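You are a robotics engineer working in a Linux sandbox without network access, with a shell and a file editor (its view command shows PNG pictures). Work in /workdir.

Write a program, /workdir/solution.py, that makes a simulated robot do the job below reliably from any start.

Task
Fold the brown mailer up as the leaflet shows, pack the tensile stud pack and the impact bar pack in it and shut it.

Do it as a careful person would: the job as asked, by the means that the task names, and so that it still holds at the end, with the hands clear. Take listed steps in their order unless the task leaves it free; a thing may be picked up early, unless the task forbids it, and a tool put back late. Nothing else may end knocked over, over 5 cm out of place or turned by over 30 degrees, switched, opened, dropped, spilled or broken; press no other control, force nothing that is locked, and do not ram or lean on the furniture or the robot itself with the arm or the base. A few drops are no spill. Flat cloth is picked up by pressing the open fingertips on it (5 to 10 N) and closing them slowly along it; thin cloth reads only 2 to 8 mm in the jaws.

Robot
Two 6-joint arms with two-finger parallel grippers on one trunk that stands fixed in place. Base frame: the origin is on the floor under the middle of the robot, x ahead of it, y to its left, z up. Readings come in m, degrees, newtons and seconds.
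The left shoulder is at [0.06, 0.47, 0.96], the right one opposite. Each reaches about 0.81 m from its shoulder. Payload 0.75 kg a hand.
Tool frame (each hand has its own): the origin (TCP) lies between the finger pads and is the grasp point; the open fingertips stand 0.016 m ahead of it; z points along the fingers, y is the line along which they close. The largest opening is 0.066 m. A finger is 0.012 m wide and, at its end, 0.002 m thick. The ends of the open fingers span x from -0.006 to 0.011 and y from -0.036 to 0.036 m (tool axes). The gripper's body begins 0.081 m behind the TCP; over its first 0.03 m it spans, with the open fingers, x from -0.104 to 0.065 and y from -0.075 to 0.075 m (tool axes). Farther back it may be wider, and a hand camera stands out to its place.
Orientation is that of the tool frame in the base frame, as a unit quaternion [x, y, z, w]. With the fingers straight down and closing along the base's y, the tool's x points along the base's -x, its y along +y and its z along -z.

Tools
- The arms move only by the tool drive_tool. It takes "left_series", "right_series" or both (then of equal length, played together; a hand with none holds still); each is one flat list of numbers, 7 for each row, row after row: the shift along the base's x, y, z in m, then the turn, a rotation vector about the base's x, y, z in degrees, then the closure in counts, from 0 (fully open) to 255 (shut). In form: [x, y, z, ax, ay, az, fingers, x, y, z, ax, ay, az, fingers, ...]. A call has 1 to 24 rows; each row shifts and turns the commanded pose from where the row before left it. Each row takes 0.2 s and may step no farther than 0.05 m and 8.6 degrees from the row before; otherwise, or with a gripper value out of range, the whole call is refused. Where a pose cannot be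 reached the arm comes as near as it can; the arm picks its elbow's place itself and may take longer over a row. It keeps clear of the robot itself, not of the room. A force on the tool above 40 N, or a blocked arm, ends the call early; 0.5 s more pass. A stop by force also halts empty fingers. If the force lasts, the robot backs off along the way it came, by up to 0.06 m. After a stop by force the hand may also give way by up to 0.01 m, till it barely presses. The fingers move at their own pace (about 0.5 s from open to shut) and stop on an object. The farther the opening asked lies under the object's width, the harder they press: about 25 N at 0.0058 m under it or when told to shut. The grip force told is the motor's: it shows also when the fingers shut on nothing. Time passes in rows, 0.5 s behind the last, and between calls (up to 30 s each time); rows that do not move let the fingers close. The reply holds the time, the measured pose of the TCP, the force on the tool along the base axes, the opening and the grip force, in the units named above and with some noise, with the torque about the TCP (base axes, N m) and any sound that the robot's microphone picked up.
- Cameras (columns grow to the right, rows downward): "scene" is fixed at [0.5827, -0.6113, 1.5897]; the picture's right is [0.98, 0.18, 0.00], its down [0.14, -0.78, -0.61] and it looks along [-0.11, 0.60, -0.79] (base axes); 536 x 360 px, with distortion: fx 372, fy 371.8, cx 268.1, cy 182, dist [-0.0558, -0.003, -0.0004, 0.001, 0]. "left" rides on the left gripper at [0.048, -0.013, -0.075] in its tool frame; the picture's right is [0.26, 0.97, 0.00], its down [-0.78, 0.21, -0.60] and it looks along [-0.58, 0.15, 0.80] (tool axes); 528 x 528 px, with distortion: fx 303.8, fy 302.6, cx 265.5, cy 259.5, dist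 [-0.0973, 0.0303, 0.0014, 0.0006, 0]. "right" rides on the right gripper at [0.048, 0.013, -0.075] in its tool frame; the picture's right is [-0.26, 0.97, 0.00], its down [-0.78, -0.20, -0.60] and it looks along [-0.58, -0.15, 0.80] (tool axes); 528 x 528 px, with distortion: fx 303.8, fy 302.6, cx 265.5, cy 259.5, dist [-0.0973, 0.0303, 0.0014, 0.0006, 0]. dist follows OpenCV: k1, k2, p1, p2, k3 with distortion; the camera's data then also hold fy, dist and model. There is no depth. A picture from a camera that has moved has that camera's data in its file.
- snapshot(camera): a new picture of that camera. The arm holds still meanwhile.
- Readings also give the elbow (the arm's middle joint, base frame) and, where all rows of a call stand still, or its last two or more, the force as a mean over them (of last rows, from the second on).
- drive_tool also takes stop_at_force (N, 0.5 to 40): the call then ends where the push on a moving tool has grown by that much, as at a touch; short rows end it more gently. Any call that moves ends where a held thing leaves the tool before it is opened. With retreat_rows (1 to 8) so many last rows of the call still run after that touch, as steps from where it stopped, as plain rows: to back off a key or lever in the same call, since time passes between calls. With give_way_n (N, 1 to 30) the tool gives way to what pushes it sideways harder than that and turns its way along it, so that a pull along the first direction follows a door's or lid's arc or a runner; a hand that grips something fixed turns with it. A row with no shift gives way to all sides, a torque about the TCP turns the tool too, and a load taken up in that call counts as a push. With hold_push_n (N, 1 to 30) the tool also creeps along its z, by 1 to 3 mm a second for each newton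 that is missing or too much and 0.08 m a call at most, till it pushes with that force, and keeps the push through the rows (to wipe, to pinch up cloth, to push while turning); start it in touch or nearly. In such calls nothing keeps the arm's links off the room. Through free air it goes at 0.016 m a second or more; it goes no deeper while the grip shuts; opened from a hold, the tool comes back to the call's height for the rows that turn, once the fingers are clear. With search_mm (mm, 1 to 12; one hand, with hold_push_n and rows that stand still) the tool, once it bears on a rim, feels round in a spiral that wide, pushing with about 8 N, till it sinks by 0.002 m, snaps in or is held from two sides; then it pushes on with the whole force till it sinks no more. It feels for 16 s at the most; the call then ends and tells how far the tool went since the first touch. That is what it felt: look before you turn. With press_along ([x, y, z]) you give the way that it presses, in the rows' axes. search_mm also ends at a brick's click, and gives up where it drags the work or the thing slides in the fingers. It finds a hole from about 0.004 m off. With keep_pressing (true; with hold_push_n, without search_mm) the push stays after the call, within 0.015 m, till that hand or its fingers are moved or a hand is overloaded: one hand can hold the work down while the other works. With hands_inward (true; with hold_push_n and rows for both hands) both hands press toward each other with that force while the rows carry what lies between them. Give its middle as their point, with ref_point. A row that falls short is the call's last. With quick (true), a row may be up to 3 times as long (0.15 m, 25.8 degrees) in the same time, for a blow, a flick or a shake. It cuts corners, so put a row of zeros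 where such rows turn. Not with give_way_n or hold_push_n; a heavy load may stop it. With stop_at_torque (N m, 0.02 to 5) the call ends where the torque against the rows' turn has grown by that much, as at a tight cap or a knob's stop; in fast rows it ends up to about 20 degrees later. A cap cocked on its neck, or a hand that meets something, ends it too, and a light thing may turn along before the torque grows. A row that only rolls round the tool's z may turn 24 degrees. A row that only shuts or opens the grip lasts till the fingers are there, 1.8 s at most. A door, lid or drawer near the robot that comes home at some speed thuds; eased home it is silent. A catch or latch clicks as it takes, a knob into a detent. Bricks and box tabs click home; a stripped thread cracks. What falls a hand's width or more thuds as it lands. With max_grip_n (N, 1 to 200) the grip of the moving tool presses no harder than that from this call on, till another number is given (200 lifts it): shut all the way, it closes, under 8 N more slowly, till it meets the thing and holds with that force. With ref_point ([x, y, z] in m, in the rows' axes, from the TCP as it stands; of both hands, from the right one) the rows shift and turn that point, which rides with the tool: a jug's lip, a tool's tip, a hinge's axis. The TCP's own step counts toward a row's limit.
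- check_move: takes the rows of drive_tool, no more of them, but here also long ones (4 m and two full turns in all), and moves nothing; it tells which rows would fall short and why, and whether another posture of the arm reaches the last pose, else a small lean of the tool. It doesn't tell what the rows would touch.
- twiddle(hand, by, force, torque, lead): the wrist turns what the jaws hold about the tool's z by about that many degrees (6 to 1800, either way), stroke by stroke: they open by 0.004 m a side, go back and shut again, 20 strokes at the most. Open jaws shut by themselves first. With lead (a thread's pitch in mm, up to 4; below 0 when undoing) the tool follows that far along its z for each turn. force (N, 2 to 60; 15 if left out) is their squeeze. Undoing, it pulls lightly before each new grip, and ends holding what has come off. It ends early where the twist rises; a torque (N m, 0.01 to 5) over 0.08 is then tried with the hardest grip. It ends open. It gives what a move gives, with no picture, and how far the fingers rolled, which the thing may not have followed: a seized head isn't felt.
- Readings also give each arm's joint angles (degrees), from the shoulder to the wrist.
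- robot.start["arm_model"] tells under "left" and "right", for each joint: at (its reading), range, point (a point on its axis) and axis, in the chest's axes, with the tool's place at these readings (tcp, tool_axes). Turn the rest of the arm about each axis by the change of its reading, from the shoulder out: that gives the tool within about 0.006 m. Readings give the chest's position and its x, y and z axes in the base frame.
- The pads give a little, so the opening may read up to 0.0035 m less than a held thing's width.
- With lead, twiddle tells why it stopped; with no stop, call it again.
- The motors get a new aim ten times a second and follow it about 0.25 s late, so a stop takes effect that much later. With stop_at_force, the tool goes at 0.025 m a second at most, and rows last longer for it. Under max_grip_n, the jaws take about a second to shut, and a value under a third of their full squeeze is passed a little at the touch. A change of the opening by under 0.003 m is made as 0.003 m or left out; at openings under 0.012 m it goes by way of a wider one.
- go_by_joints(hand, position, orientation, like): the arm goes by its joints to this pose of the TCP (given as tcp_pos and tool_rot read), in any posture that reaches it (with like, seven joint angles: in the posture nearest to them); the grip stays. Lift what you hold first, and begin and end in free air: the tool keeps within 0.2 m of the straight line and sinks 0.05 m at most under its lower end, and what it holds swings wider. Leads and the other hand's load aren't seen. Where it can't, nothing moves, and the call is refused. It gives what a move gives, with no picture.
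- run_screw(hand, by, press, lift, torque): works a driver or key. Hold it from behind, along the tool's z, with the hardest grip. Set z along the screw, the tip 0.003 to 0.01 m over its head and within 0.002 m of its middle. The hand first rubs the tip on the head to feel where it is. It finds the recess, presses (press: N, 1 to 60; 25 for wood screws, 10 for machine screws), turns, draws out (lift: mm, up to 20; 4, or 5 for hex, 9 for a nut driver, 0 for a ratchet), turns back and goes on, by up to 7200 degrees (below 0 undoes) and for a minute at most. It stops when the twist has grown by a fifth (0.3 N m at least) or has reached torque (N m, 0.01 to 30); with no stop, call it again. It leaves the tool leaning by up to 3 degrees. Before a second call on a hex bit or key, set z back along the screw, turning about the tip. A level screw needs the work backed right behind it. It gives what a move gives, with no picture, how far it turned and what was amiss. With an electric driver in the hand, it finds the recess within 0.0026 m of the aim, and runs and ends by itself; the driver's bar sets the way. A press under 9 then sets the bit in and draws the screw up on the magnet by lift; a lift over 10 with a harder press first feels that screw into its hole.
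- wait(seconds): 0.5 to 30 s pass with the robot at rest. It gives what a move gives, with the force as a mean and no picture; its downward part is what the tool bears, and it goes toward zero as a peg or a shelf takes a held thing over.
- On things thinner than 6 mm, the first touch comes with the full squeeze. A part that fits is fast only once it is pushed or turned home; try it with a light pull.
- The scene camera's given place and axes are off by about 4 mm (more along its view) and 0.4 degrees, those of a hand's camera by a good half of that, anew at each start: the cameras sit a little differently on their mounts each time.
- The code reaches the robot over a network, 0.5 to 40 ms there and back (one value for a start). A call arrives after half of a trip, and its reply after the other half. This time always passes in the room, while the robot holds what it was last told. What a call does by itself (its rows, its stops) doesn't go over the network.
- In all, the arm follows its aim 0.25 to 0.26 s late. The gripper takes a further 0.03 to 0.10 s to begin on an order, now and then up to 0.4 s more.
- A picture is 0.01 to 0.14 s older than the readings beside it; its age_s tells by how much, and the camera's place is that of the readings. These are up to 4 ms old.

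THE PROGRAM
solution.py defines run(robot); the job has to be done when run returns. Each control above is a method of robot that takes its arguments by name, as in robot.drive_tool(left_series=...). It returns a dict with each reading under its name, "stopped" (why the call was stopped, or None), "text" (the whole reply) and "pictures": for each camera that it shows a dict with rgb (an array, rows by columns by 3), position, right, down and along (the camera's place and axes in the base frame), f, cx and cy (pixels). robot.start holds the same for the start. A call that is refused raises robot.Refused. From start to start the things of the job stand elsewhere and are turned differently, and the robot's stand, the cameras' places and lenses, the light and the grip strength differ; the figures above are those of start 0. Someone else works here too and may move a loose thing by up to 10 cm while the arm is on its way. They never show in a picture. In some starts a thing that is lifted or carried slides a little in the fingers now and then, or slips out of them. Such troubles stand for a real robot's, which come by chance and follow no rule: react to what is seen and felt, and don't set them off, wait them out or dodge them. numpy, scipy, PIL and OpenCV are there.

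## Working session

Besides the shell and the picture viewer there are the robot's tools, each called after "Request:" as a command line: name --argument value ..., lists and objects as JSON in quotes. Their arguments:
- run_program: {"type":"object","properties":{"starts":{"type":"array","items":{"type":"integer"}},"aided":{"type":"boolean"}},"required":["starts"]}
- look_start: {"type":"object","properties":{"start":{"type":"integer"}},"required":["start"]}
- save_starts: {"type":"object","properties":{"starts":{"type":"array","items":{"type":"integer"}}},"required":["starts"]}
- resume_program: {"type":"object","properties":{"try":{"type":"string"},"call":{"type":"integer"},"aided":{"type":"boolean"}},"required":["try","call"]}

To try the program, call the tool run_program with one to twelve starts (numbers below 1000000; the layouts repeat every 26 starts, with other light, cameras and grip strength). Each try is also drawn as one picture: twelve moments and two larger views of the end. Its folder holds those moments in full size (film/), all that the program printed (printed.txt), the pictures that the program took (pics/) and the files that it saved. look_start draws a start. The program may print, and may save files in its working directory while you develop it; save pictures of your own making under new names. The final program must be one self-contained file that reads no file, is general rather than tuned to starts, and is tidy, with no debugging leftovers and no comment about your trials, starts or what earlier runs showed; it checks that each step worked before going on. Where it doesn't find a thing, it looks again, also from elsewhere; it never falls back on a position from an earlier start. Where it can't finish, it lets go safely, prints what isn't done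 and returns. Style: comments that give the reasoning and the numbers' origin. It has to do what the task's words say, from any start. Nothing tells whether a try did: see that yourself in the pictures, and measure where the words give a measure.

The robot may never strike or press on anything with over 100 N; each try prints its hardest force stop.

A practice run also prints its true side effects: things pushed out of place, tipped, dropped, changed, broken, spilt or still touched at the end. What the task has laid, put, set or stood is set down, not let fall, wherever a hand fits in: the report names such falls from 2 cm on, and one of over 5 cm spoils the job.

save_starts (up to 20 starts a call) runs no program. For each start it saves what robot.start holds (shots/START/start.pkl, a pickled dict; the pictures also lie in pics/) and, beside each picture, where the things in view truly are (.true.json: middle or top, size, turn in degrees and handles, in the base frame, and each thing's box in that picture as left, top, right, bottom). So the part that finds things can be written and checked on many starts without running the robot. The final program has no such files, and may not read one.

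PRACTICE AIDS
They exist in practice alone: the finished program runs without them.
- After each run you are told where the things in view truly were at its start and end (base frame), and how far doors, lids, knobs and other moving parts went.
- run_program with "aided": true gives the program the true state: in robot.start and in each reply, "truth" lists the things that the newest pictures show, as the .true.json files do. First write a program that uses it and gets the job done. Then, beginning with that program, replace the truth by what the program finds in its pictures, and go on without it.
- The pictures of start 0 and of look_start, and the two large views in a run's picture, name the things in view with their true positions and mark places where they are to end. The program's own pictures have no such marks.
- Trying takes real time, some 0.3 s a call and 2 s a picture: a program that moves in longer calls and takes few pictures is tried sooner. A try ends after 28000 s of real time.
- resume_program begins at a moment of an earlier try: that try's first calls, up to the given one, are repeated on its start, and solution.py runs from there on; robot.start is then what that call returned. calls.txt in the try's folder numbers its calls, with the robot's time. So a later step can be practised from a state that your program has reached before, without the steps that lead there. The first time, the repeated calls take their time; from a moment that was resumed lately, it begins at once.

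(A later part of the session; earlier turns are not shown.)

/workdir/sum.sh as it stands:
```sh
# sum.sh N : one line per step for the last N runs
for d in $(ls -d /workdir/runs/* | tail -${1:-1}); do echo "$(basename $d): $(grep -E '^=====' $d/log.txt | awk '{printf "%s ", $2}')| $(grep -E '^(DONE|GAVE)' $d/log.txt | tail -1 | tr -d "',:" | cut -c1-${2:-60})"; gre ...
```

```bash
cd /workdir; sh sum.sh 12
```

```text
100_start53: ready ready loosen back front earsR earsL sideR sideL ten imp wings wings wings wings | GAVE UP wings {back 89 lid 0 wingL 52 wingR 49 front 90}
    STOP 525 stopped in row 1 (right hand): the held thing left the tool; [(array([-1.,  0.,  0.]), array([ 4., -2.,  4.])), (array([ 0.,  0., -1.]), arra
    STOP 747 stopped in row 4 (left hand): the force on the tool passed i [(array([ 0., -0.,  1.]), array([-125.,  101.,   22.])), (array([-2., -2.,  3.])
    FAILED <lambda> wings arrive travel drive
    FAILED position move_box need
    FAILED position move_box need
    FAILED position move_box need
    STOPPED main job step need
100_start54: ready ready loosen back front earsR earsL sideR sideL sideL sideL sideL | GAVE UP sideL {back 89 front 90 outerL 50 topL 58 innerL 33 
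    STOP 530 stopped in row 1 (left hand): the held thing left the tool;  [(array([-3.,  3.,  1.]), array([ -5.,   2., -11.])), (array([-2., -3.,  1.]), a
    FAILED <lambda> latch_side roll_side squeeze_side to go go drive
    STOP 556 stopped in row 7 (left hand): the force on the tool passed i [(array([-0., -2.,  5.]), array([ 0.,  5., 52.])), (array([-2., -3.,  3.]), arra
    FAILED <lambda> latch_side roll_side follow go go drive
    STOP 583 stopped in row 7 (left hand): the force on the tool passed i [(array([ 2., -4.,  2.]), array([-1.,  1., 52.])), (array([-3., -4.,  3.]), arra
    FAILED <lambda> latch_side roll_side follow go go drive
    STOP 610 stopped in row 7 (left hand): the force on the tool passed i [(array([-1., -1.,  4.]), array([-2.,  3., 52.])), (array([-2., -4.,  2.]), arra
    FAILED <lambda> latch_side roll_side follow go go drive
    STOPPED main job step need
100_start55: ready ready loosen back front earsR earsL sideR sideR sideR sideR | GAVE UP sideR {back 83 front 85 lid -19 outerR 52 topR 56 in
    FAILED <lambda> latch_side need
    STOP 658 stopped in row 13 (right hand): the force on the tool passed [(array([ 1., -0.,  2.]), array([-2., -6.,  7.])), (array([ 6., 13.,  4.]), arra
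    FAILED <lambda> latch_side roll_side follow go go drive
    STOPPED main job step need
100_start56: ready ready loosen back front earsR earsL sideR sideL ten imp wings tuck press | DONE press {front 89 back 91 lid 91}
100_start58: ready ready loosen back front earsR earsL sideR sideR sideR sideL sideL sideL sideL | GAVE UP sideL {outerL 51 back 83 topL 50 innerL 61 lid -22 f
    FAILED <lambda> latch_side need
    STOP 759 stopped in row 2 (right hand): the force on the tool passed  [(array([-3.,  0.,  0.]), array([-5.,  1., -5.])), (array([-1.,  0.,  1.]), arra
    FAILED <lambda> latch_side roll_side hold press to go go drive
    STOP 806 stopped in row 7 (left hand): the force on the tool passed i [(array([ 2., -5.,  0.]), array([-4.,  1., 51.])), (array([-1., -2.,  2.]), arra
    FAILED <lambda> latch_side roll_side follow go go drive
    STOP 833 stopped in row 8 (left hand): the force on the tool passed i [(array([ 2., -4.,  1.]), array([-4.,  1., 50.])), (array([0., 1., 2.]), array([
    FAILED <lambda> latch_side roll_side follow go go drive
    STOPPED main job step need
100_start60: ready ready ready loosen back back front front front front | GAVE UP front {back 33 front 10 lid 87}
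    FAILED <lambda> fetch see_pack
    FAILED position move_box glance need
    FAILED position move_box glance need
    FAILED position move_box glance need
    FAILED position move_box glance need
    STOPPED main job step need
100_start61: ready ready loosen back front earsR earsL sideR sideL ten imp wings tuck press | DONE press {back 91 lid 91 front 89}
    STOP 501 stopped in row 1 (left hand): the held thing left the tool;  [(array([-3.,  4.,  2.]), array([ -3.,  13., -17.])), (array([2., 4., 2.]), arra
    STOP 662 stopped in row 2 (right hand): the held thing left the tool; [(array([-2.,  1., -1.]), array([ -2.,   5., -15.])), (array([2., 3., 0.]), arra
    STOP 666 stopped in row 1 (right hand): the held thing left the tool; [(array([-2.,  0., -0.]), array([  9.,  13., -21.])), (array([-2., -2.,  0.]), a
    STOP 671 stopped in row 4 (right hand): the held thing left the tool; [(array([ 7., -4., -1.]), array([  7.,  12., -21.])), (array([-2., -5.,  0.]), a
100_start62: ready ready loosen back back back back | GAVE UP back {back 1 lid 34 front 17}
    STOPPED main job step need
100_start63: | 
    STOPPED main begin see_pack
100_start67: ready ready loosen back front earsR earsL sideR sideR sideR sideR | GAVE UP sideR {back 84 lid -17 front 85 outerR 45 topR 56 in
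    FAILED <lambda> latch_side need
    STOP 667 stopped in row 18 (right hand): the force on the tool passed [(array([ 0.,  0., -1.]), array([-3., -5.,  1.])), (array([5., 8., 4.]), array([
    FAILED <lambda> latch_side roll_side follow go go drive
    STOPPED main job step need
100_start69: | 
    STOPPED main begin see_pack
100_start72: ready ready ready loosen back back back back | GAVE UP back {back 33 lid 86 front 14}
    FAILED <lambda> fetch carry need
    FAILED <lambda> fetch carry need
    STOP 259 stopped in row 10 (left hand): the force on the tool passed  [(array([6., 0., 2.]), array([-18.,   5.,  23.])), (array([-4., -6.,  1.]), arra
    FAILED <lambda> raise_back follow go go drive
    STOP 312 stopped in row 10 (left hand): the force on the tool passed  [(array([ 3., -1., -1.]), array([-20.,   2.,  22.])), (array([-2., -5.,  5.]), a
    FAILED <lambda> raise_back follow go go drive
    STOP 387 stopped in row 10 (left hand): the force on the tool passed  [(array([ 6., -1., -2.]), array([-16.,   7.,  10.])), (array([-0., -2.,  3.]), a
    FAILED <lambda> raise_back follow go go drive
    STOPPED main job step need
```

View /workdir/runs/100_start56/film.png

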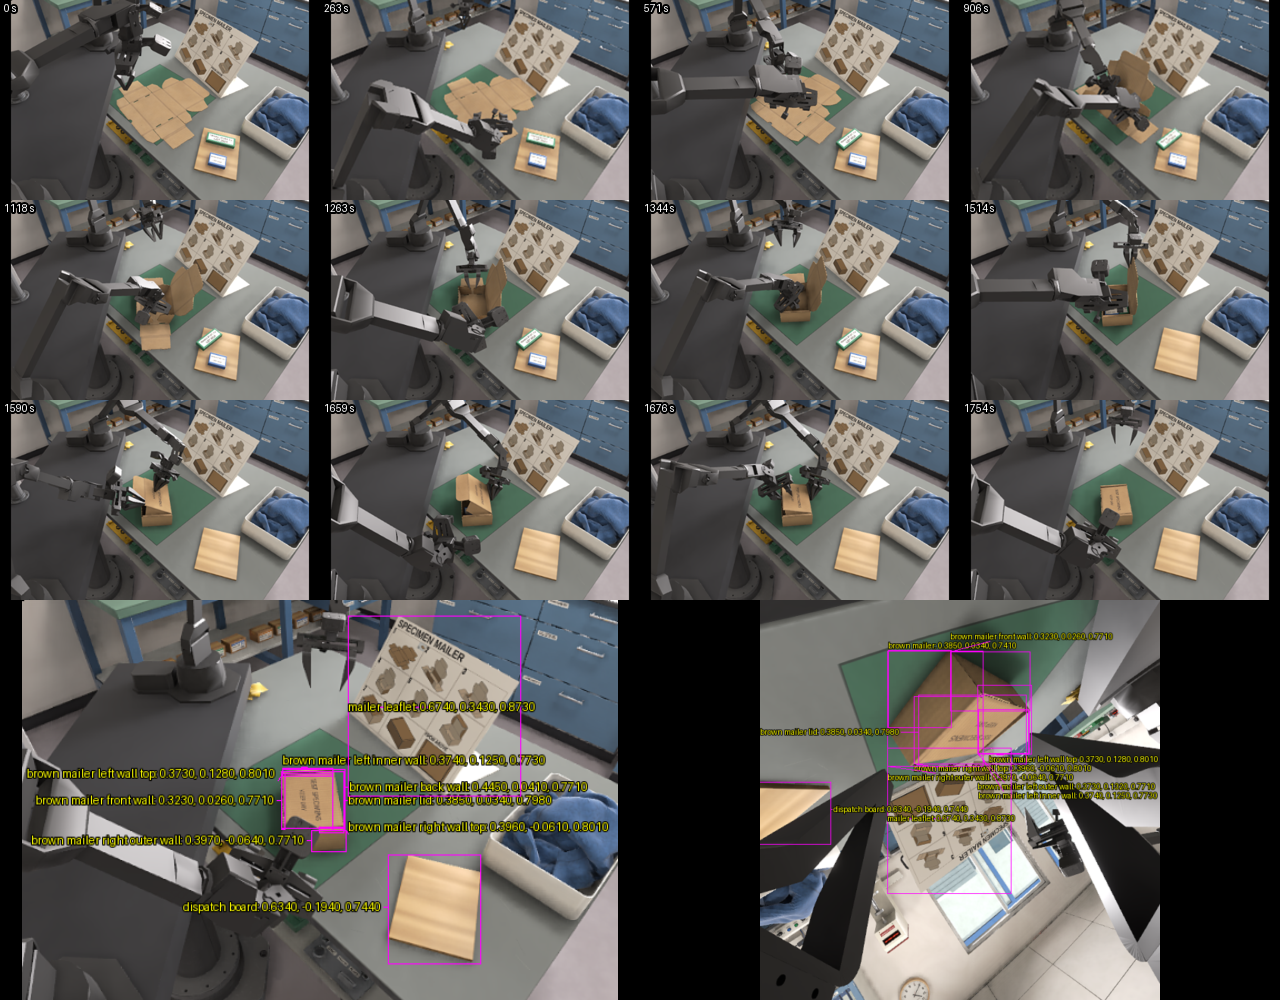

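```bash
cd /workdir
for s in 63 69 60; do echo == $s; grep -E 'see |mat |cal |views' runs/100_start$s/log.txt | sed 's/  */ /g' | cut -c1-170; done
```

```text
== 63
mat [391. 244.] -45 board 0.96 [ 600. -103.] 112
views 18 unmoved 0.97 [ 0.03 -0.17]
cal [1. 1.5 1.5] [357.2 145.5 741.9] -77.7 [ 2.2 -0.5 0.5]
mat [399. 246.] -45 board 0.95 [ 607. -102.] 112
 see ten 1 0.71 [649. -82. 756.] -69.0 0 err [ 0.9 -1.5 0.8] 0.1 in box [284. 240. 15.] 9
 see imp 1 0.00 [ 559. -116. 756.] -69.0 0 err [ 133.5 -143.5 -9. ] -74.0 in box [299. 145. 15.] 9
 see imp 2 0.00 [ 559. -116. 756.] -69.0 0 err [ 254. -210. -9.] 29.0 in box [299. 145. 15.] 9
== 69
mat [391. 252.] -45 board 0.84 [602. -85.] 53
views 18 unmoved 0.93 [-0.03 0.03]
cal [1.1 1.4 1.5] [335.5 151. 741.4] -70.9 [ 1.5 -2. 0. ]
mat [397. 246.] -45 board 0.80 [609. -90.] 53
 see ten 1 0.62 [ 645. -115. 756.] -128.0 0 err [ 1.7 -2.2 0.4] 0.2 in box [355. 207. 15.] -57
 see imp 1 0.00 [569. -56. 756.] -128.0 0 err [-53.6 -76.1 -9.5] -38.1 in box [274. 154. 15.] -57
 see imp 2 0.00 [569. -56. 756.] -128.0 0 err [-291. -325. -9.5] -12.0 in box [274. 154. 15.] -57
== 60
mat [406. 119.] -45 board 0.90 [ 641. -209.] 89
views 18 unmoved 0.98 [-0.19 0.03]
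cal [1. 1.4 1.9] [312.9 74.4 742.5] -27.4 [-4.1 -0.6 1.1]
mat [389. 114.] -45 board 0.92 [ 626. -211.] 89
 see ten 1 1.00 [ 583. -206. 756.] 89.0 0 err [-4. -1.4 1.4] -0.3 in box [ 365. -130. 15.] -64
 see imp 1 0.72 [ 679. -208. 756.] 89.0 0 err [-3.9 -1. 1.5] -0.1 in box [451. -88. 15.] -64
 see ten 0 0.82 [ 583. -206. 756.] 89.0 0 err [-4. -0.7 1.4] -0.4 in box [ 365. -130. 15.] -64
 see imp 0 0.56 [ 679. -208. 756.] 89.0 0 err [-3.7 -0.6 1.6] -0.1 in box [451. -88. 15.] -64
 see imp 0 0.54 [ 679. -208. 756.] 89.0 0 err [-4.1 -0.9 1.6] 0.4 in box [451. -88. 15.] -64
 see ten 0 1.00 [ 583. -206. 756.] 89.0 0 err [-4.1 -1.4 1.4] -0.3 in box [ 365. -130. 15.] -64
 see imp 0 0.49 [ 635. -194. 756.] 49.0 0 err [-0.6 -3.6 1.6] 0.1 in box [405. -95. 15.] 76
 see imp 1 0.50 [ 635. -194. 756.] 49.0 0 err [-7. 1.4 1.6] -0.5 in box [405. -95. 15.] 76
 see imp 2 0.50 [ 635. -194. 756.] 49.0 0 err [-7.5 1.1 1.6] -0.7 in box [405. -95. 15.] 76
 see imp 0 0.74 [ 635. -194. 756.] 49.0 0 err [-3.4 -0.6 1.5] -0.0 in box [405. -95. 15.] 76
 see ten 0 1.00 [ 575. -205. 756.] 91.0 0 err [-3.4 -0.9 1.4] 0.0 in box [ 357. -132. 15.] -62
front pry 6 -40 [-40. 40. 3.] mat y -219.0 36
```

```bash
cd /workdir; ls; ls dev; wc -c dev/*.py; cat b.sh
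```

```text
__pycache__
b.sh
crop.sh
dev
ed.py
last.sh
lg.sh
log.txt
mont.py
old
pics
runs
shots
solution.py
start0
sum.sh
view
bot.py
cal1.py
cal2.py
cal3.py
col.py
dry.py
e1.py
e10.py
e11.py
e12.py
e13.py
e14.py
e15.py
e16.py
e17.py
e18.py
e19.py
e2.py
e20.py
e21.py
e22.py
e23.py
e24.py
e25.py
e26.py
e3.py
e30.py
e31.py
e32.py
e33.py
e34.py
e35.py
e36.py
e37.py
e38.py
e39.py
e4.py
e40.py
e41.py
e42.py
e43.py
e44.py
e45.py
e46.py
e47.py
e48.py
e5.py
e50.py
e51.py
e52.py
e53.py
e54.py
e55.py
e56.py
e57.py
e6.py
e7.py
e8.py
e9.py
geo.py
handview.py
id1.py
id2.py
id3.py
id4.py
id5.py
job.py
lib0.py
look.py
maps.py
maps2.py
maps3.py
mats.pkl
off.py
ops.py
outline.py
packs.py
plan.py
plan2.py
prim.py
see.py
stage.py
util.py
 10556 dev/bot.py
  1266 dev/cal1.py
  2357 dev/cal2.py
  1992 dev/cal3.py
  1447 dev/col.py
  2850 dev/dry.py
  1572 dev/e1.py
  1067 dev/e10.py
  1454 dev/e11.py
  1467 dev/e12.py
  1775 dev/e13.py
  2374 dev/e14.py
  1938 dev/e15.py
   752 dev/e16.py
  1278 dev/e17.py
   696 dev/e18.py
   410 dev/e19.py
   818 dev/e2.py
   145 dev/e20.py
  1131 dev/e21.py
  1510 dev/e22.py
   140 dev/e23.py
  1176 dev/e24.py
   385 dev/e25.py
   466 dev/e26.py
   805 dev/e3.py
   457 dev/e30.py
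   578 dev/e31.py
  1306 dev/e32.py
   981 dev/e33.py
   277 dev/e34.py
  1302 dev/e35.py
   916 dev/e36.py
   915 dev/e37.py
   774 dev/e38.py
   188 dev/e39.py
  1076 dev/e4.py
   591 dev/e40.py
  1024 dev/e41.py
  1534 dev/e42.py
  1286 dev/e43.py
   509 dev/e44.py
  2140 dev/e45.py
    54 dev/e46.py
  1175 dev/e47.py
  1426 dev/e48.py
   717 dev/e5.py
    44 dev/e50.py
   833 dev/e51.py
   222 dev/e52.py
   159 dev/e53.py
    52 dev/e54.py
    68 dev/e55.py
    76 dev/e56.py
   165 dev/e57.py
  1025 dev/e6.py
  1276 dev/e7.py
  1661 dev/e8.py
  1809 dev/e9.py
  4921 dev/geo.py
   839 dev/handview.py
  1654 dev/id1.py
   561 dev/id2.py
  1254 dev/id3.py
  1703 dev/id4.py
  1752 dev/id5.py
  9620 dev/job.py
  2269 dev/lib0.py
  7302 dev/look.py
   801 dev/maps.py
   951 dev/maps2.py
  2321 dev/maps3.py
  1316 dev/off.py
 26473 dev/ops.py
  3766 dev/outline.py
  9655 dev/packs.py
  4853 dev/plan.py
 10406 dev/plan2.py
 10937 dev/prim.py
 11284 dev/see.py
  3600 dev/stage.py
   546 dev/util.py
187227 total
cd /workdir/dev; cat geo.py bot.py plan2.py ops.py see.py look.py packs.py stage.py job.py $1.py > /workdir/solution.py
```

```bash
cd /workdir; cat dev/geo.py dev/bot.py
```

```text
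import re, numpy as np, cv2, pickle, json, copy, time
from scipy.spatial.transform import Rotation as Rot
from scipy import ndimage
from scipy.optimize import least_squares
np.set_printoptions(precision=2, suppress=True, linewidth=200)
EX,EY,EZ=np.eye(3)
def unit(v):
    v=np.asarray(v,float); return v/np.linalg.norm(v)
def rv(R): return np.degrees(Rot.from_matrix(R).as_rotvec())
def rot(v): return Rot.from_rotvec(np.radians(v)).as_matrix()
def pose(R=np.eye(3),p=(0,0,0)):
    T=np.eye(4); T[:3,:3]=R; T[:3,3]=p; return T
def inv(T): return pose(T[:3,:3].T,-T[:3,:3].T@T[:3,3])
def ap(T,P): return np.asarray(P,float)@T[:3,:3].T+T[:3,3]
def about(p,v):
    R=rot(v); p=np.asarray(p,float); return pose(R,p-R@p)
def frame(z,y):
    z=unit(z); y=np.asarray(y,float); y=unit(y-z*(y@z)); return np.column_stack([np.cross(y,z),y,z])
DOWN=frame([0,0,-1],[0,1,0])

THICK=2.8
def mirror(half): return half+[(-x,y) for x,y in half[::-1]]
def build_panels():
    P={}
    def add(n,parent,hp,d,poly): P[n]=dict(parent=parent,at=np.array([*hp,0.]),axis=np.cross([*d,0.],EZ),out=np.array([*d,0.]),poly=np.array(poly,float))
    add('base',None,(0,0),(1,0),mirror([(98.3,-61.5),(98.3,61.5)]))
    add('front','base',(0,-61.5),(0,-1),mirror([(95.3,-61.5),(95.3,-120.4),(10.5,-120.4),(9.1,-115.2),(5.3,-111.3)])+[(0,-110)][:0])
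    add('back','base',(0,61.5),(0,1),mirror([(95.3,61.5),(95.3,120.6)]))
    add('lid','back',(0,120.6),(0,1),mirror([(87.3,120.6),(87.3,240.1)]))
    add('tuck','lid',(0,240.1),(0,1),mirror([(82.5,240.1),(82.5,270.6),(80.8,279),(76.1,286.2),(68.9,290.9),(60.5,292.6)]))
    for s,k in((-1,'L'),(1,'R')):
        f=lambda poly,t=1:[(s*x,t*y) for x,y in poly]
        ear=[(94.9,64.3),(149,64.3),(152.5,68),(152.5,102.5),(128,116.5),(94.9,118.7)]
        add('fear'+k,'front',(s*94.9,-90),(s,0),f(ear,-1))
        add('bear'+k,'back',(s*94.9,90),(s,0),f(ear))
        add('outer'+k,'base',(s*98.3,0),(s,0),f([(98.3,-63),(157.4,-63),(157.4,63),(98.3,63)]))
        add('top'+k,'outer'+k,(s*157.4,0),(s,0),f([(157.4,-59.7),(164.1,-59.7),(164.1,59.7),(157.4,59.7)]))
        add('inner'+k,'top'+k,(s*164.1,0),(s,0),f([(164.1,-59.7),(221.7,-56.5),(221.7,56.5),(164.1,59.7)]))
        add('wing'+k,'lid',(s*87,180),(s,0),f([(87,123),(100,125),(110,131.5),(120,142.5),(130,157.5),(137.2,173),(137.2,215.8),(87,233.7)]))
    return P
PANELS=build_panels(); NAMES=list(PANELS); HINGES=NAMES[1:]
SLOTS=[np.array([(s*89.6,t*19.6),(s*93.7,t*19.6),(s*93.7,t*44.8),(s*89.6,t*44.8)]) for s in(-1,1) for t in(-1,1)]
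def panel_poses(B,ang):
    T={'base':B}
    for n in HINGES:
        p=PANELS[n]; T[n]=T[p['parent']]@about(p['at'],p['axis']*ang.get(n,0.))
    return T
class Cam:
    def __init__(s,pic):
        s.rgb=pic['rgb']; s.size=s.rgb.shape[1::-1]; s.free=None; s.arms=(); R=np.column_stack([pic['right'],pic['down'],pic['along']]); U,_,V=np.linalg.svd(R)
        s.T0=pose(U@V,np.array(pic['position'])*1000); s.T=s.T0.copy()
        s.K=np.array([[pic['f'],0,pic['cx']],[0,pic.get('fy',pic['f']),pic['cy']],[0,0,1.]]); s.dist=np.array(pic.get('dist',np.zeros(5)),float)
    def px(s,P):
        Q=ap(inv(s.T),P); z=np.maximum(Q[...,2],1e-3); x=Q[...,0]/z; y=Q[...,1]/z; r=x*x+y*y; k1,k2,p1,p2,k3=s.dist
        r=np.minimum(r,2.5); g=1+k1*r+k2*r*r+k3*r**3
        return np.stack([s.K[0,0]*(x*g+2*p1*x*y+p2*(r+2*x*x))+s.K[0,2],s.K[1,1]*(y*g+p1*(r+2*y*y)+2*p2*x*y)+s.K[1,2]],-1)
def samp(im,uv): return cv2.remap(im,uv[...,0].astype(np.float32),uv[...,1].astype(np.float32),cv2.INTER_LINEAR,borderMode=cv2.BORDER_REPLICATE)
class Chain:
    def __init__(s,m,chest=(0,0,960.)):
        j=[0,1,3,4,5,6]; s.at=np.array(m['at'])[j]; s.lim=np.array(m['range'])[j]
        s.pt=np.array(m['point'])[j]*1000+chest; s.ax=np.array([unit(m['axis'][k]) for k in j])
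        U,_,V=np.linalg.svd(np.array(m['tool_axes']).T); s.T0=pose(U@V,np.array(m['tcp'])*1000+chest)
    def moved(s,X):
        c=copy.copy(s); c.pt=ap(X,s.pt); c.ax=s.ax@X[:3,:3].T; c.T0=X@s.T0; return c
    def fk(s,q,full=False):
        T=np.eye(4); pts=[]; axs=[]
        for p,a,d in zip(s.pt,s.ax,q-s.at):
            pts.append(ap(T,p)); axs.append(T[:3,:3]@a); T=T@about(p,a*d)
        return (T@s.T0,np.array(pts),np.array(axs)) if full else T@s.T0
    def jac(s,q):
        T,p,a=s.fk(q,True); return T,np.vstack([np.cross(a,T[:3,3]-p).T*np.pi/180,a.T])
    def ik(s,T,q):
        q=np.array(q,float)
        for _ in range(60):
            A,J=s.jac(q); e=np.r_[(T-A)[:3,3],rv(T[:3,:3]@A[:3,:3].T)]
            if abs(e).max()<1e-3: break
            d=np.linalg.solve(J.T@J+1e-4*np.eye(6),J.T@e); q+=d/max(1,abs(d).max()/15)
        return q,abs(e).max()
    def grav(s,q):
        T,p,a=s.fk(q,True); u=unit(p[2]-p[1])
        L=[(p[1]+226*u-24*np.cross(a[1],u),.8,1),(p[2]+(p[4]-p[2])*.49,1.11,2),(ap(T,[0,0,-106]),1.12,5)]
        return sum(np.einsum('ij,ij->i',np.cross(c-p,-EZ*9.81e-3*m),a)*(np.arange(6)<=last) for c,m,last in L)
HANDS=('left','right'); JI=[0,1,3,4,5,6]
SHORT={'front wall':'front','back wall':'back','lid':'lid','tuck flap':'tuck'}
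for s_,k_ in(('left','L'),('right','R')):
    SHORT.update({s_+' front ear':'fear'+k_,s_+' back ear':'bear'+k_,s_+' outer wall':'outer'+k_,s_+' wall top':'top'+k_,s_+' inner wall':'inner'+k_,s_+' lid wing':'wing'+k_})
TIP=np.array([4.5,0,16.]); DELTA=np.array([.2,.85,.55,.25,.15,.4])
KP=np.array([1.45,4.6,4.3,.5,1.25,.2])
SH={'left':np.array([60,470,960.]),'right':np.array([60,-470,960.])}
LOGF=open('log.txt','w')
def log(*a): print(*a,file=LOGF,flush=True)
def interp(A,B,u): return pose(rot(rv(B[:3,:3]@A[:3,:3].T)*u)@A[:3,:3],A[:3,3]+u*(B-A)[:3,3])
def at(p,z,y,tip=TIP):
    R=frame(z,y); return pose(R,np.asarray(p,float)-R@tip)
def dirn(az,el):
    a,e=np.radians([az,el]); return np.array([np.cos(a)*np.cos(e),np.sin(a)*np.cos(e),-np.sin(e)])
def cnt(w): return float(np.clip(255*(1-w/66),0,255))
def hor(az): return dirn(az,0)
SAG=np.array([0,.118,.132,.36,.36,0]); F0=np.array([.305,.219,.391,.111,.096,.324]); F1=np.array([0,.4,.11,.3,.26,0])
class Stop(Exception): pass
class Saver(pickle.Pickler):
    def persistent_id(s,o): return o.__name__ if isinstance(o,type) and o.__name__ in('Arm','Chain','Cam','Pack','Mailer','Shape','Label') else None
    def reducer_override(s,o): return (object.__new__,(type(o),),{k:v for k,v in vars(o).items() if k not in('soft','M')}) if type(o).__name__ in('Arm','Chain','Cam','Pack','Mailer','Shape','Label') else NotImplemented
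class Loader(pickle.Unpickler):
    def persistent_load(s,n): return globals()[n]
def dump(o,f):
    with open(f,'wb') as F: Saver(F).dump(o)
def load(f): return Loader(open(f,'rb')).load()
class Arm:
    pt=TIP; pinching=lost=False
    def __init__(s,h,st):
        s.h=h; s.ch=s.told=Chain(st['arm_model'][h]); s.off=np.zeros(6); s.s=np.zeros(6); s.read(st)
        s.cmd=s.Tr.copy(); s.qd=s.q.copy(); s.qc=s.q.copy(); s.g=0; s.lens=Cam(st['pictures'][h]); s.lens.rgb=None; s.HE=inv(s.Tr)@s.lens.T0
        s.x=np.c_[np.zeros(6),np.ones(6)]; s.P=np.tile(np.diag([.2**2,.25**2]),(6,1,1)); s.f=np.zeros(3); s.qh=s.q.copy(); s.run=np.zeros(6); s.way=0.; s.fr=F0
    def read(s,r):
        h=s.h; s.Tr=pose(Rot.from_quat(r[h+'_tool_rot']).as_matrix(),np.array(r[h+'_tcp_pos'])*1000)
        q=np.array(r[h+'_joint angles'])[JI]; A,J=s.told.jac(q); W=np.array([10,10,10,15,15,15.])
        e=np.r_[(s.Tr-A)[:3,3],rv(s.Tr[:3,:3]@A[:3,:3].T)]*W; J=J*W[:,None]
        s.q=q+np.linalg.solve(J.T@J+900*np.eye(6),J.T@e); s.F=np.array(r[h+'_contact_force']); s.w=r[h+'_grip_width']*1000
    @property
    def T(s): return s.ch.fk(s.q+s.off)
    @property
    def width(s): return 66*(1-s.g/255)
    @property
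    def goal(s): return s.ch.fk(s.qd+s.off)
    @property
    def force(s):
        T,p,a=s.ch.fk(s.q+s.off,True); J=np.cross(a,ap(T,s.pt)-p)/1000; W=1/(KP*np.array([.15,.5,.4,.3,.25,.3]))
        return s.f+np.linalg.lstsq(J*W[:,None],KP*(s.qd-s.q)*W,rcond=None)[0]
    def row(s,T):
        q,e=s.ch.ik(T,s.qd+s.off); q=q-s.off
        if e>.5 or (q<s.ch.lim[:,0]+1).any() or (q>s.ch.lim[:,1]-1).any(): raise RuntimeError(f'{s.h} unreachable {T[:3,3]} {q} {e}')
        return s.rowq(q)
    def rowq(s,q):
        d=q-s.qh; mv=abs(d)>[.03,.03,.04,.1,.1,.2]; sg=np.where(mv,np.sign(d),s.s)
        s.run=np.where(sg==s.s,s.run,0)+abs(d)*mv; s.s=sg; s.qh=np.where(mv,q,s.qh); s.way+=abs(q-s.qd)[:5].max(); s.qd=q; return s.send()
    def lead(s):
        T,p,a=s.ch.fk(s.qd+s.off,True); push=np.einsum('ij,j->i',np.cross(a,ap(T,s.pt)-p),s.f)/1000/KP
        sag=-SAG*s.ch.grav(s.qd+s.off); s.fr=s.s*(F0+F1*abs(sag+push*SAG*KP)); return sag+s.x[:,0]+s.fr*s.x[:,1]+push
    def send(s):
        s.qc=s.qd+s.lead(); C=s.told.fk(s.qc); r=[*((C-s.cmd)[:3,3]/1000),*rv(C[:3,:3]@s.cmd[:3,:3].T),s.g]; s.cmd=C; return r
    def learn(s):
        A,G=s.T,s.goal; e=np.linalg.norm(ap(A,TIP)-ap(G,TIP)); er=np.linalg.norm(rv(A[:3,:3]@G[:3,:3].T))
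        if e>6 or er>2.5: log('  off aim',s.h,round(e,1),round(er,1))
        if e>14 or s.lost: s.qh=s.q.copy(); s.run*=0; return
        s.P[:,0,0]+=min(s.way,60)*.0005+.0002; s.way=0.
        for j in np.where(s.run>.3)[0]:
            H=np.array([1,s.fr[j]]); K=s.P[j]@H/(H@s.P[j]@H+[.09,.1,.15,.2,.17,.22][j]**2); s.x[j]+=K*np.clip(s.qd[j]-s.q[j],-.8,.8); s.P[j]-=np.outer(K,H@s.P[j])
        s.qh=s.q.copy(); s.run*=0
class Bot:
    holder=None; things={}; clicks=presses=0; ease=1.; pressed=False; busy=()
    def __init__(s,robot):
        s.r=robot; s.truth={}; s.true={}; s.ang=dict.fromkeys(HINGES,0.); s.n=0; s.scene=np.eye(4); s.latched=set(); s.packs=[]; s.packed=[]
        s.A={h:Arm(h,robot.start) for h in HANDS}; s.L,s.R=s.A['left'],s.A['right']; s.take(robot.start,0)
    def take(s,r,n=1):
        s.n+=n
        if 'left_tcp_pos' in r:
            for a in s.A.values(): a.read(r)
        s.fresh=[]
        for t in r.get('truth',[]):
            s.truth[t['name']]=t; k=SHORT.get(t['name'][13:])
            if k: s.true[k]=t['now']; s.fresh.append(k)
        odd=[l for l in r['text'].split('\n') if not any(k in l for k in('stops so far','time:','_tcp_pos','_tool_rot','_contact_force','_mean force','_ft_torque','_grip_','_joint angles','_elbow','joints allow','chest ','taken'))]
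        s.clicks+=sum(l.count('click') for l in r['text'].split('\n') if l.startswith('heard')); s.time=r.get('time',getattr(s,'time',0))
        if odd and n and not r.get('stopped'): log('  ODD',s.n,odd)
        return r
    def mark(s,name):
        dump({k:v for k,v in vars(s).items() if k!='r'},f'state_{s.n}.pkl'); log('MARK',name,'call',s.n,'t',round(s.time))
    @staticmethod
    def restore(robot,run,call):
        b=Bot.__new__(Bot); vars(b).update(load(f'/workdir/runs/{run}/state_{call}.pkl')); b.r=robot; b.take(robot.start,0); return b
    def B(s):
        m=s.truth['brown mailer']; return pose(rot([0,0,m['yaw']]),(m['centre'][0]*1000,m['centre'][1]*1000,741.4))
    def eye(s,h,T,w=66):
        """the hand's camera with the tool at T"""
        a=s.A[h]; o=s.A[OTHER[h]]; cam=copy.copy(a.lens); cam.T=T@a.HE; cam.free=finger_mask(cam,a.HE,w); cam.arms=swept(o,[(o.T,o.w)]); return cam
    def snap(s,c):
        pic=s.take(s.r.snapshot(camera=c))['pictures'][c]
        if c in s.A: a=s.A[c]; cam=s.eye(c,a.T,a.w); cam.q=a.q.copy(); cam.rgb=pic['rgb']
        else: cam=Cam(pic); cam.T=s.scene@cam.T; cam.arms=np.vstack([swept(a,[(a.T,a.w)]) for a in s.A.values()])
        cam.name=c; return cam
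    def drive(s,rows,**kw):
        A=np.array(list(rows.values()),float); k=np.maximum(np.linalg.norm(A[...,:3],axis=2)/.049,np.linalg.norm(A[...,3:6],axis=2)/8.5).max(0).astype(int)+1
        A[...,:6]/=k[:,None]; rows=dict(zip(rows,np.repeat(A,k,1))); n=k.sum()
        for i in range(0,n,24):
            r=s.take(s.r.drive_tool(**{h+'_series':[float(x) for row in rr[i:i+24] for x in row] for h,rr in rows.items()},**kw))
            short=re.findall(r"([^:]*); short by ([\d.]+) m and ([\d.]+) deg",r['text'])
            if 'out of reach' in r['text'] and not r['stopped'] and not(short and all('posture' in t and float(m)<.004 and float(d)<7 for t,m,d in short)):
                for h in rows: a=s.A[h]; a.qd=a.q.copy(); a.qh=a.q.copy(); a.run*=0; a.cmd=a.told.fk(a.q+a.lead()); a.lost=True
                raise Stop()
            if r['stopped']:
                log('STOP',s.n,r['stopped'][:60],[(a.F.round(),(a.Tr-a.cmd)[:3,3].round()) for a in s.A.values()])
                if 'held thing' in r['stopped']:
                    for h in rows: a=s.A[h]; a.qd=a.q.copy(); a.qh=a.q.copy(); a.run*=0; a.send(); a.lost=True
                    return r
                for a in s.A.values(): a.cmd=a.Tr.copy(); a.qd=a.q.copy(); a.qh=a.q.copy(); a.f=np.zeros(3); a.run*=0; a.lost=True
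                s.ease=max(.7,s.ease*.87)
                raise Stop()
        return r
    def go(s,left=None,right=None,v=150.,w=30.,hold=0,g={},free=True,**kw):
        P={h:[t if isinstance(t,tuple) else (t,None,None) for t in (T if isinstance(T,list) else [T])] for h,T in(('left',left),('right',right)) if T is not None}
        m=max(len(p) for p in P.values()); P={h:p+[p[-1]]*(m-len(p)) for h,p in P.items()}; rows={h:[] for h in P}
        for h in P: s.A[h].g=g.get(h,s.A[h].g)
        for k in range(m):
            S={h:s.A[h].goal for h in P}
            n=max(1,*[int(np.ceil(max(np.linalg.norm(ap(P[h][k][0],TIP)-ap(S[h],TIP))/v,np.linalg.norm(rv(P[h][k][0][:3,:3]@S[h][:3,:3].T))/w)*5-1e-6)) for h in P])
            for h in P:
                a=s.A[h]; T,f,wd=P[h][k]; f0,g0=a.f,a.g; E=pose(p=a.pt)
                for u in (np.arange(n)+1)/n:
                    if f is not None: a.f=f0+u*(s.B0[:3,:3]@np.array(f,float)-f0)
                    if wd is not None: a.g=g0+u*(cnt(wd)-g0)
                    rows[h].append(a.row(interp(S[h]@E,T@E,u)@inv(E)))
                    if s.holder and s.holder[0] not in P:
                        o=s.A[s.holder[0]]; o.f=-EZ*s.holder[1]-.7*a.f*[1,1,0]; rows.setdefault(o.h,[]).append(o.send())
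        for h in rows: rows[h]+=[[0]*6+[s.A[h].g]]*hold
        r=s.drive(rows,**kw)
        if free:
            for h in P: s.A[h].learn()
        return r
    def settle(s,*hands,tol=1.2,n=3):
        for _ in range(n):
            H=[h for h in hands if np.linalg.norm(ap(s.A[h].T,TIP)-ap(s.A[h].goal,TIP))>tol]
            if not H: break
            s.drive({h:[s.A[h].rowq(s.A[h].qd)] for h in H})
            for h in H: a=s.A[h]; a.run+=.3*(a.run>0); a.learn()
    def sync(s,h):
        a=s.A[h]; T=pose(p=[0,0,15])@a.Tr; s.take(s.r.go_by_joints(hand=h,position=[float(x) for x in T[:3,3]/1000],orientation=[float(x) for x in Rot.from_matrix(T[:3,:3]).as_quat()],like=[float(x) for x in np.insert(a.q,2,0)]))
        a.cmd=T; a.qd=a.q.copy(); a.qh=a.q.copy(); a.lost=False
    def grip(s,h,g,n=3,**kw):
        s.A[h].g=g; return s.drive({h:[[0]*6+[g]]*n},**kw)
    def tip(s,h,tip=None): return ap(inv(s.B0)@s.A[h].T,s.A[h].pt if tip is None else tip)
    def say(s,tag,*names,hands=HANDS):
        m=s.truth.get('brown mailer',dict(centre=s.B0[:3,3]/1000,yaw=0,tilt=0)); d=ap(inv(s.B0),np.array(m['centre'])*1000)
        log(s.n,tag,*[f'{h[0]} tip {s.tip(h).round(1)} err {(s.tip(h)-ap(inv(s.B0)@s.A[h].goal,s.A[h].pt)).round(1)} P {(s.B0[:3,:3].T@s.A[h].force).round(1)}' for h in hands],'raw',*[round(np.linalg.norm(a.F)) for a in s.A.values()],'box',d.round(0),m['yaw'],m['tilt'],*[f"{n}={s.true.get(n)}{'' if n in s.fresh else '?'}" for n in names])
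PARK={'left':pose(DOWN,[330,300,1020]),'right':pose(DOWN,[330,-300,1020])}
```

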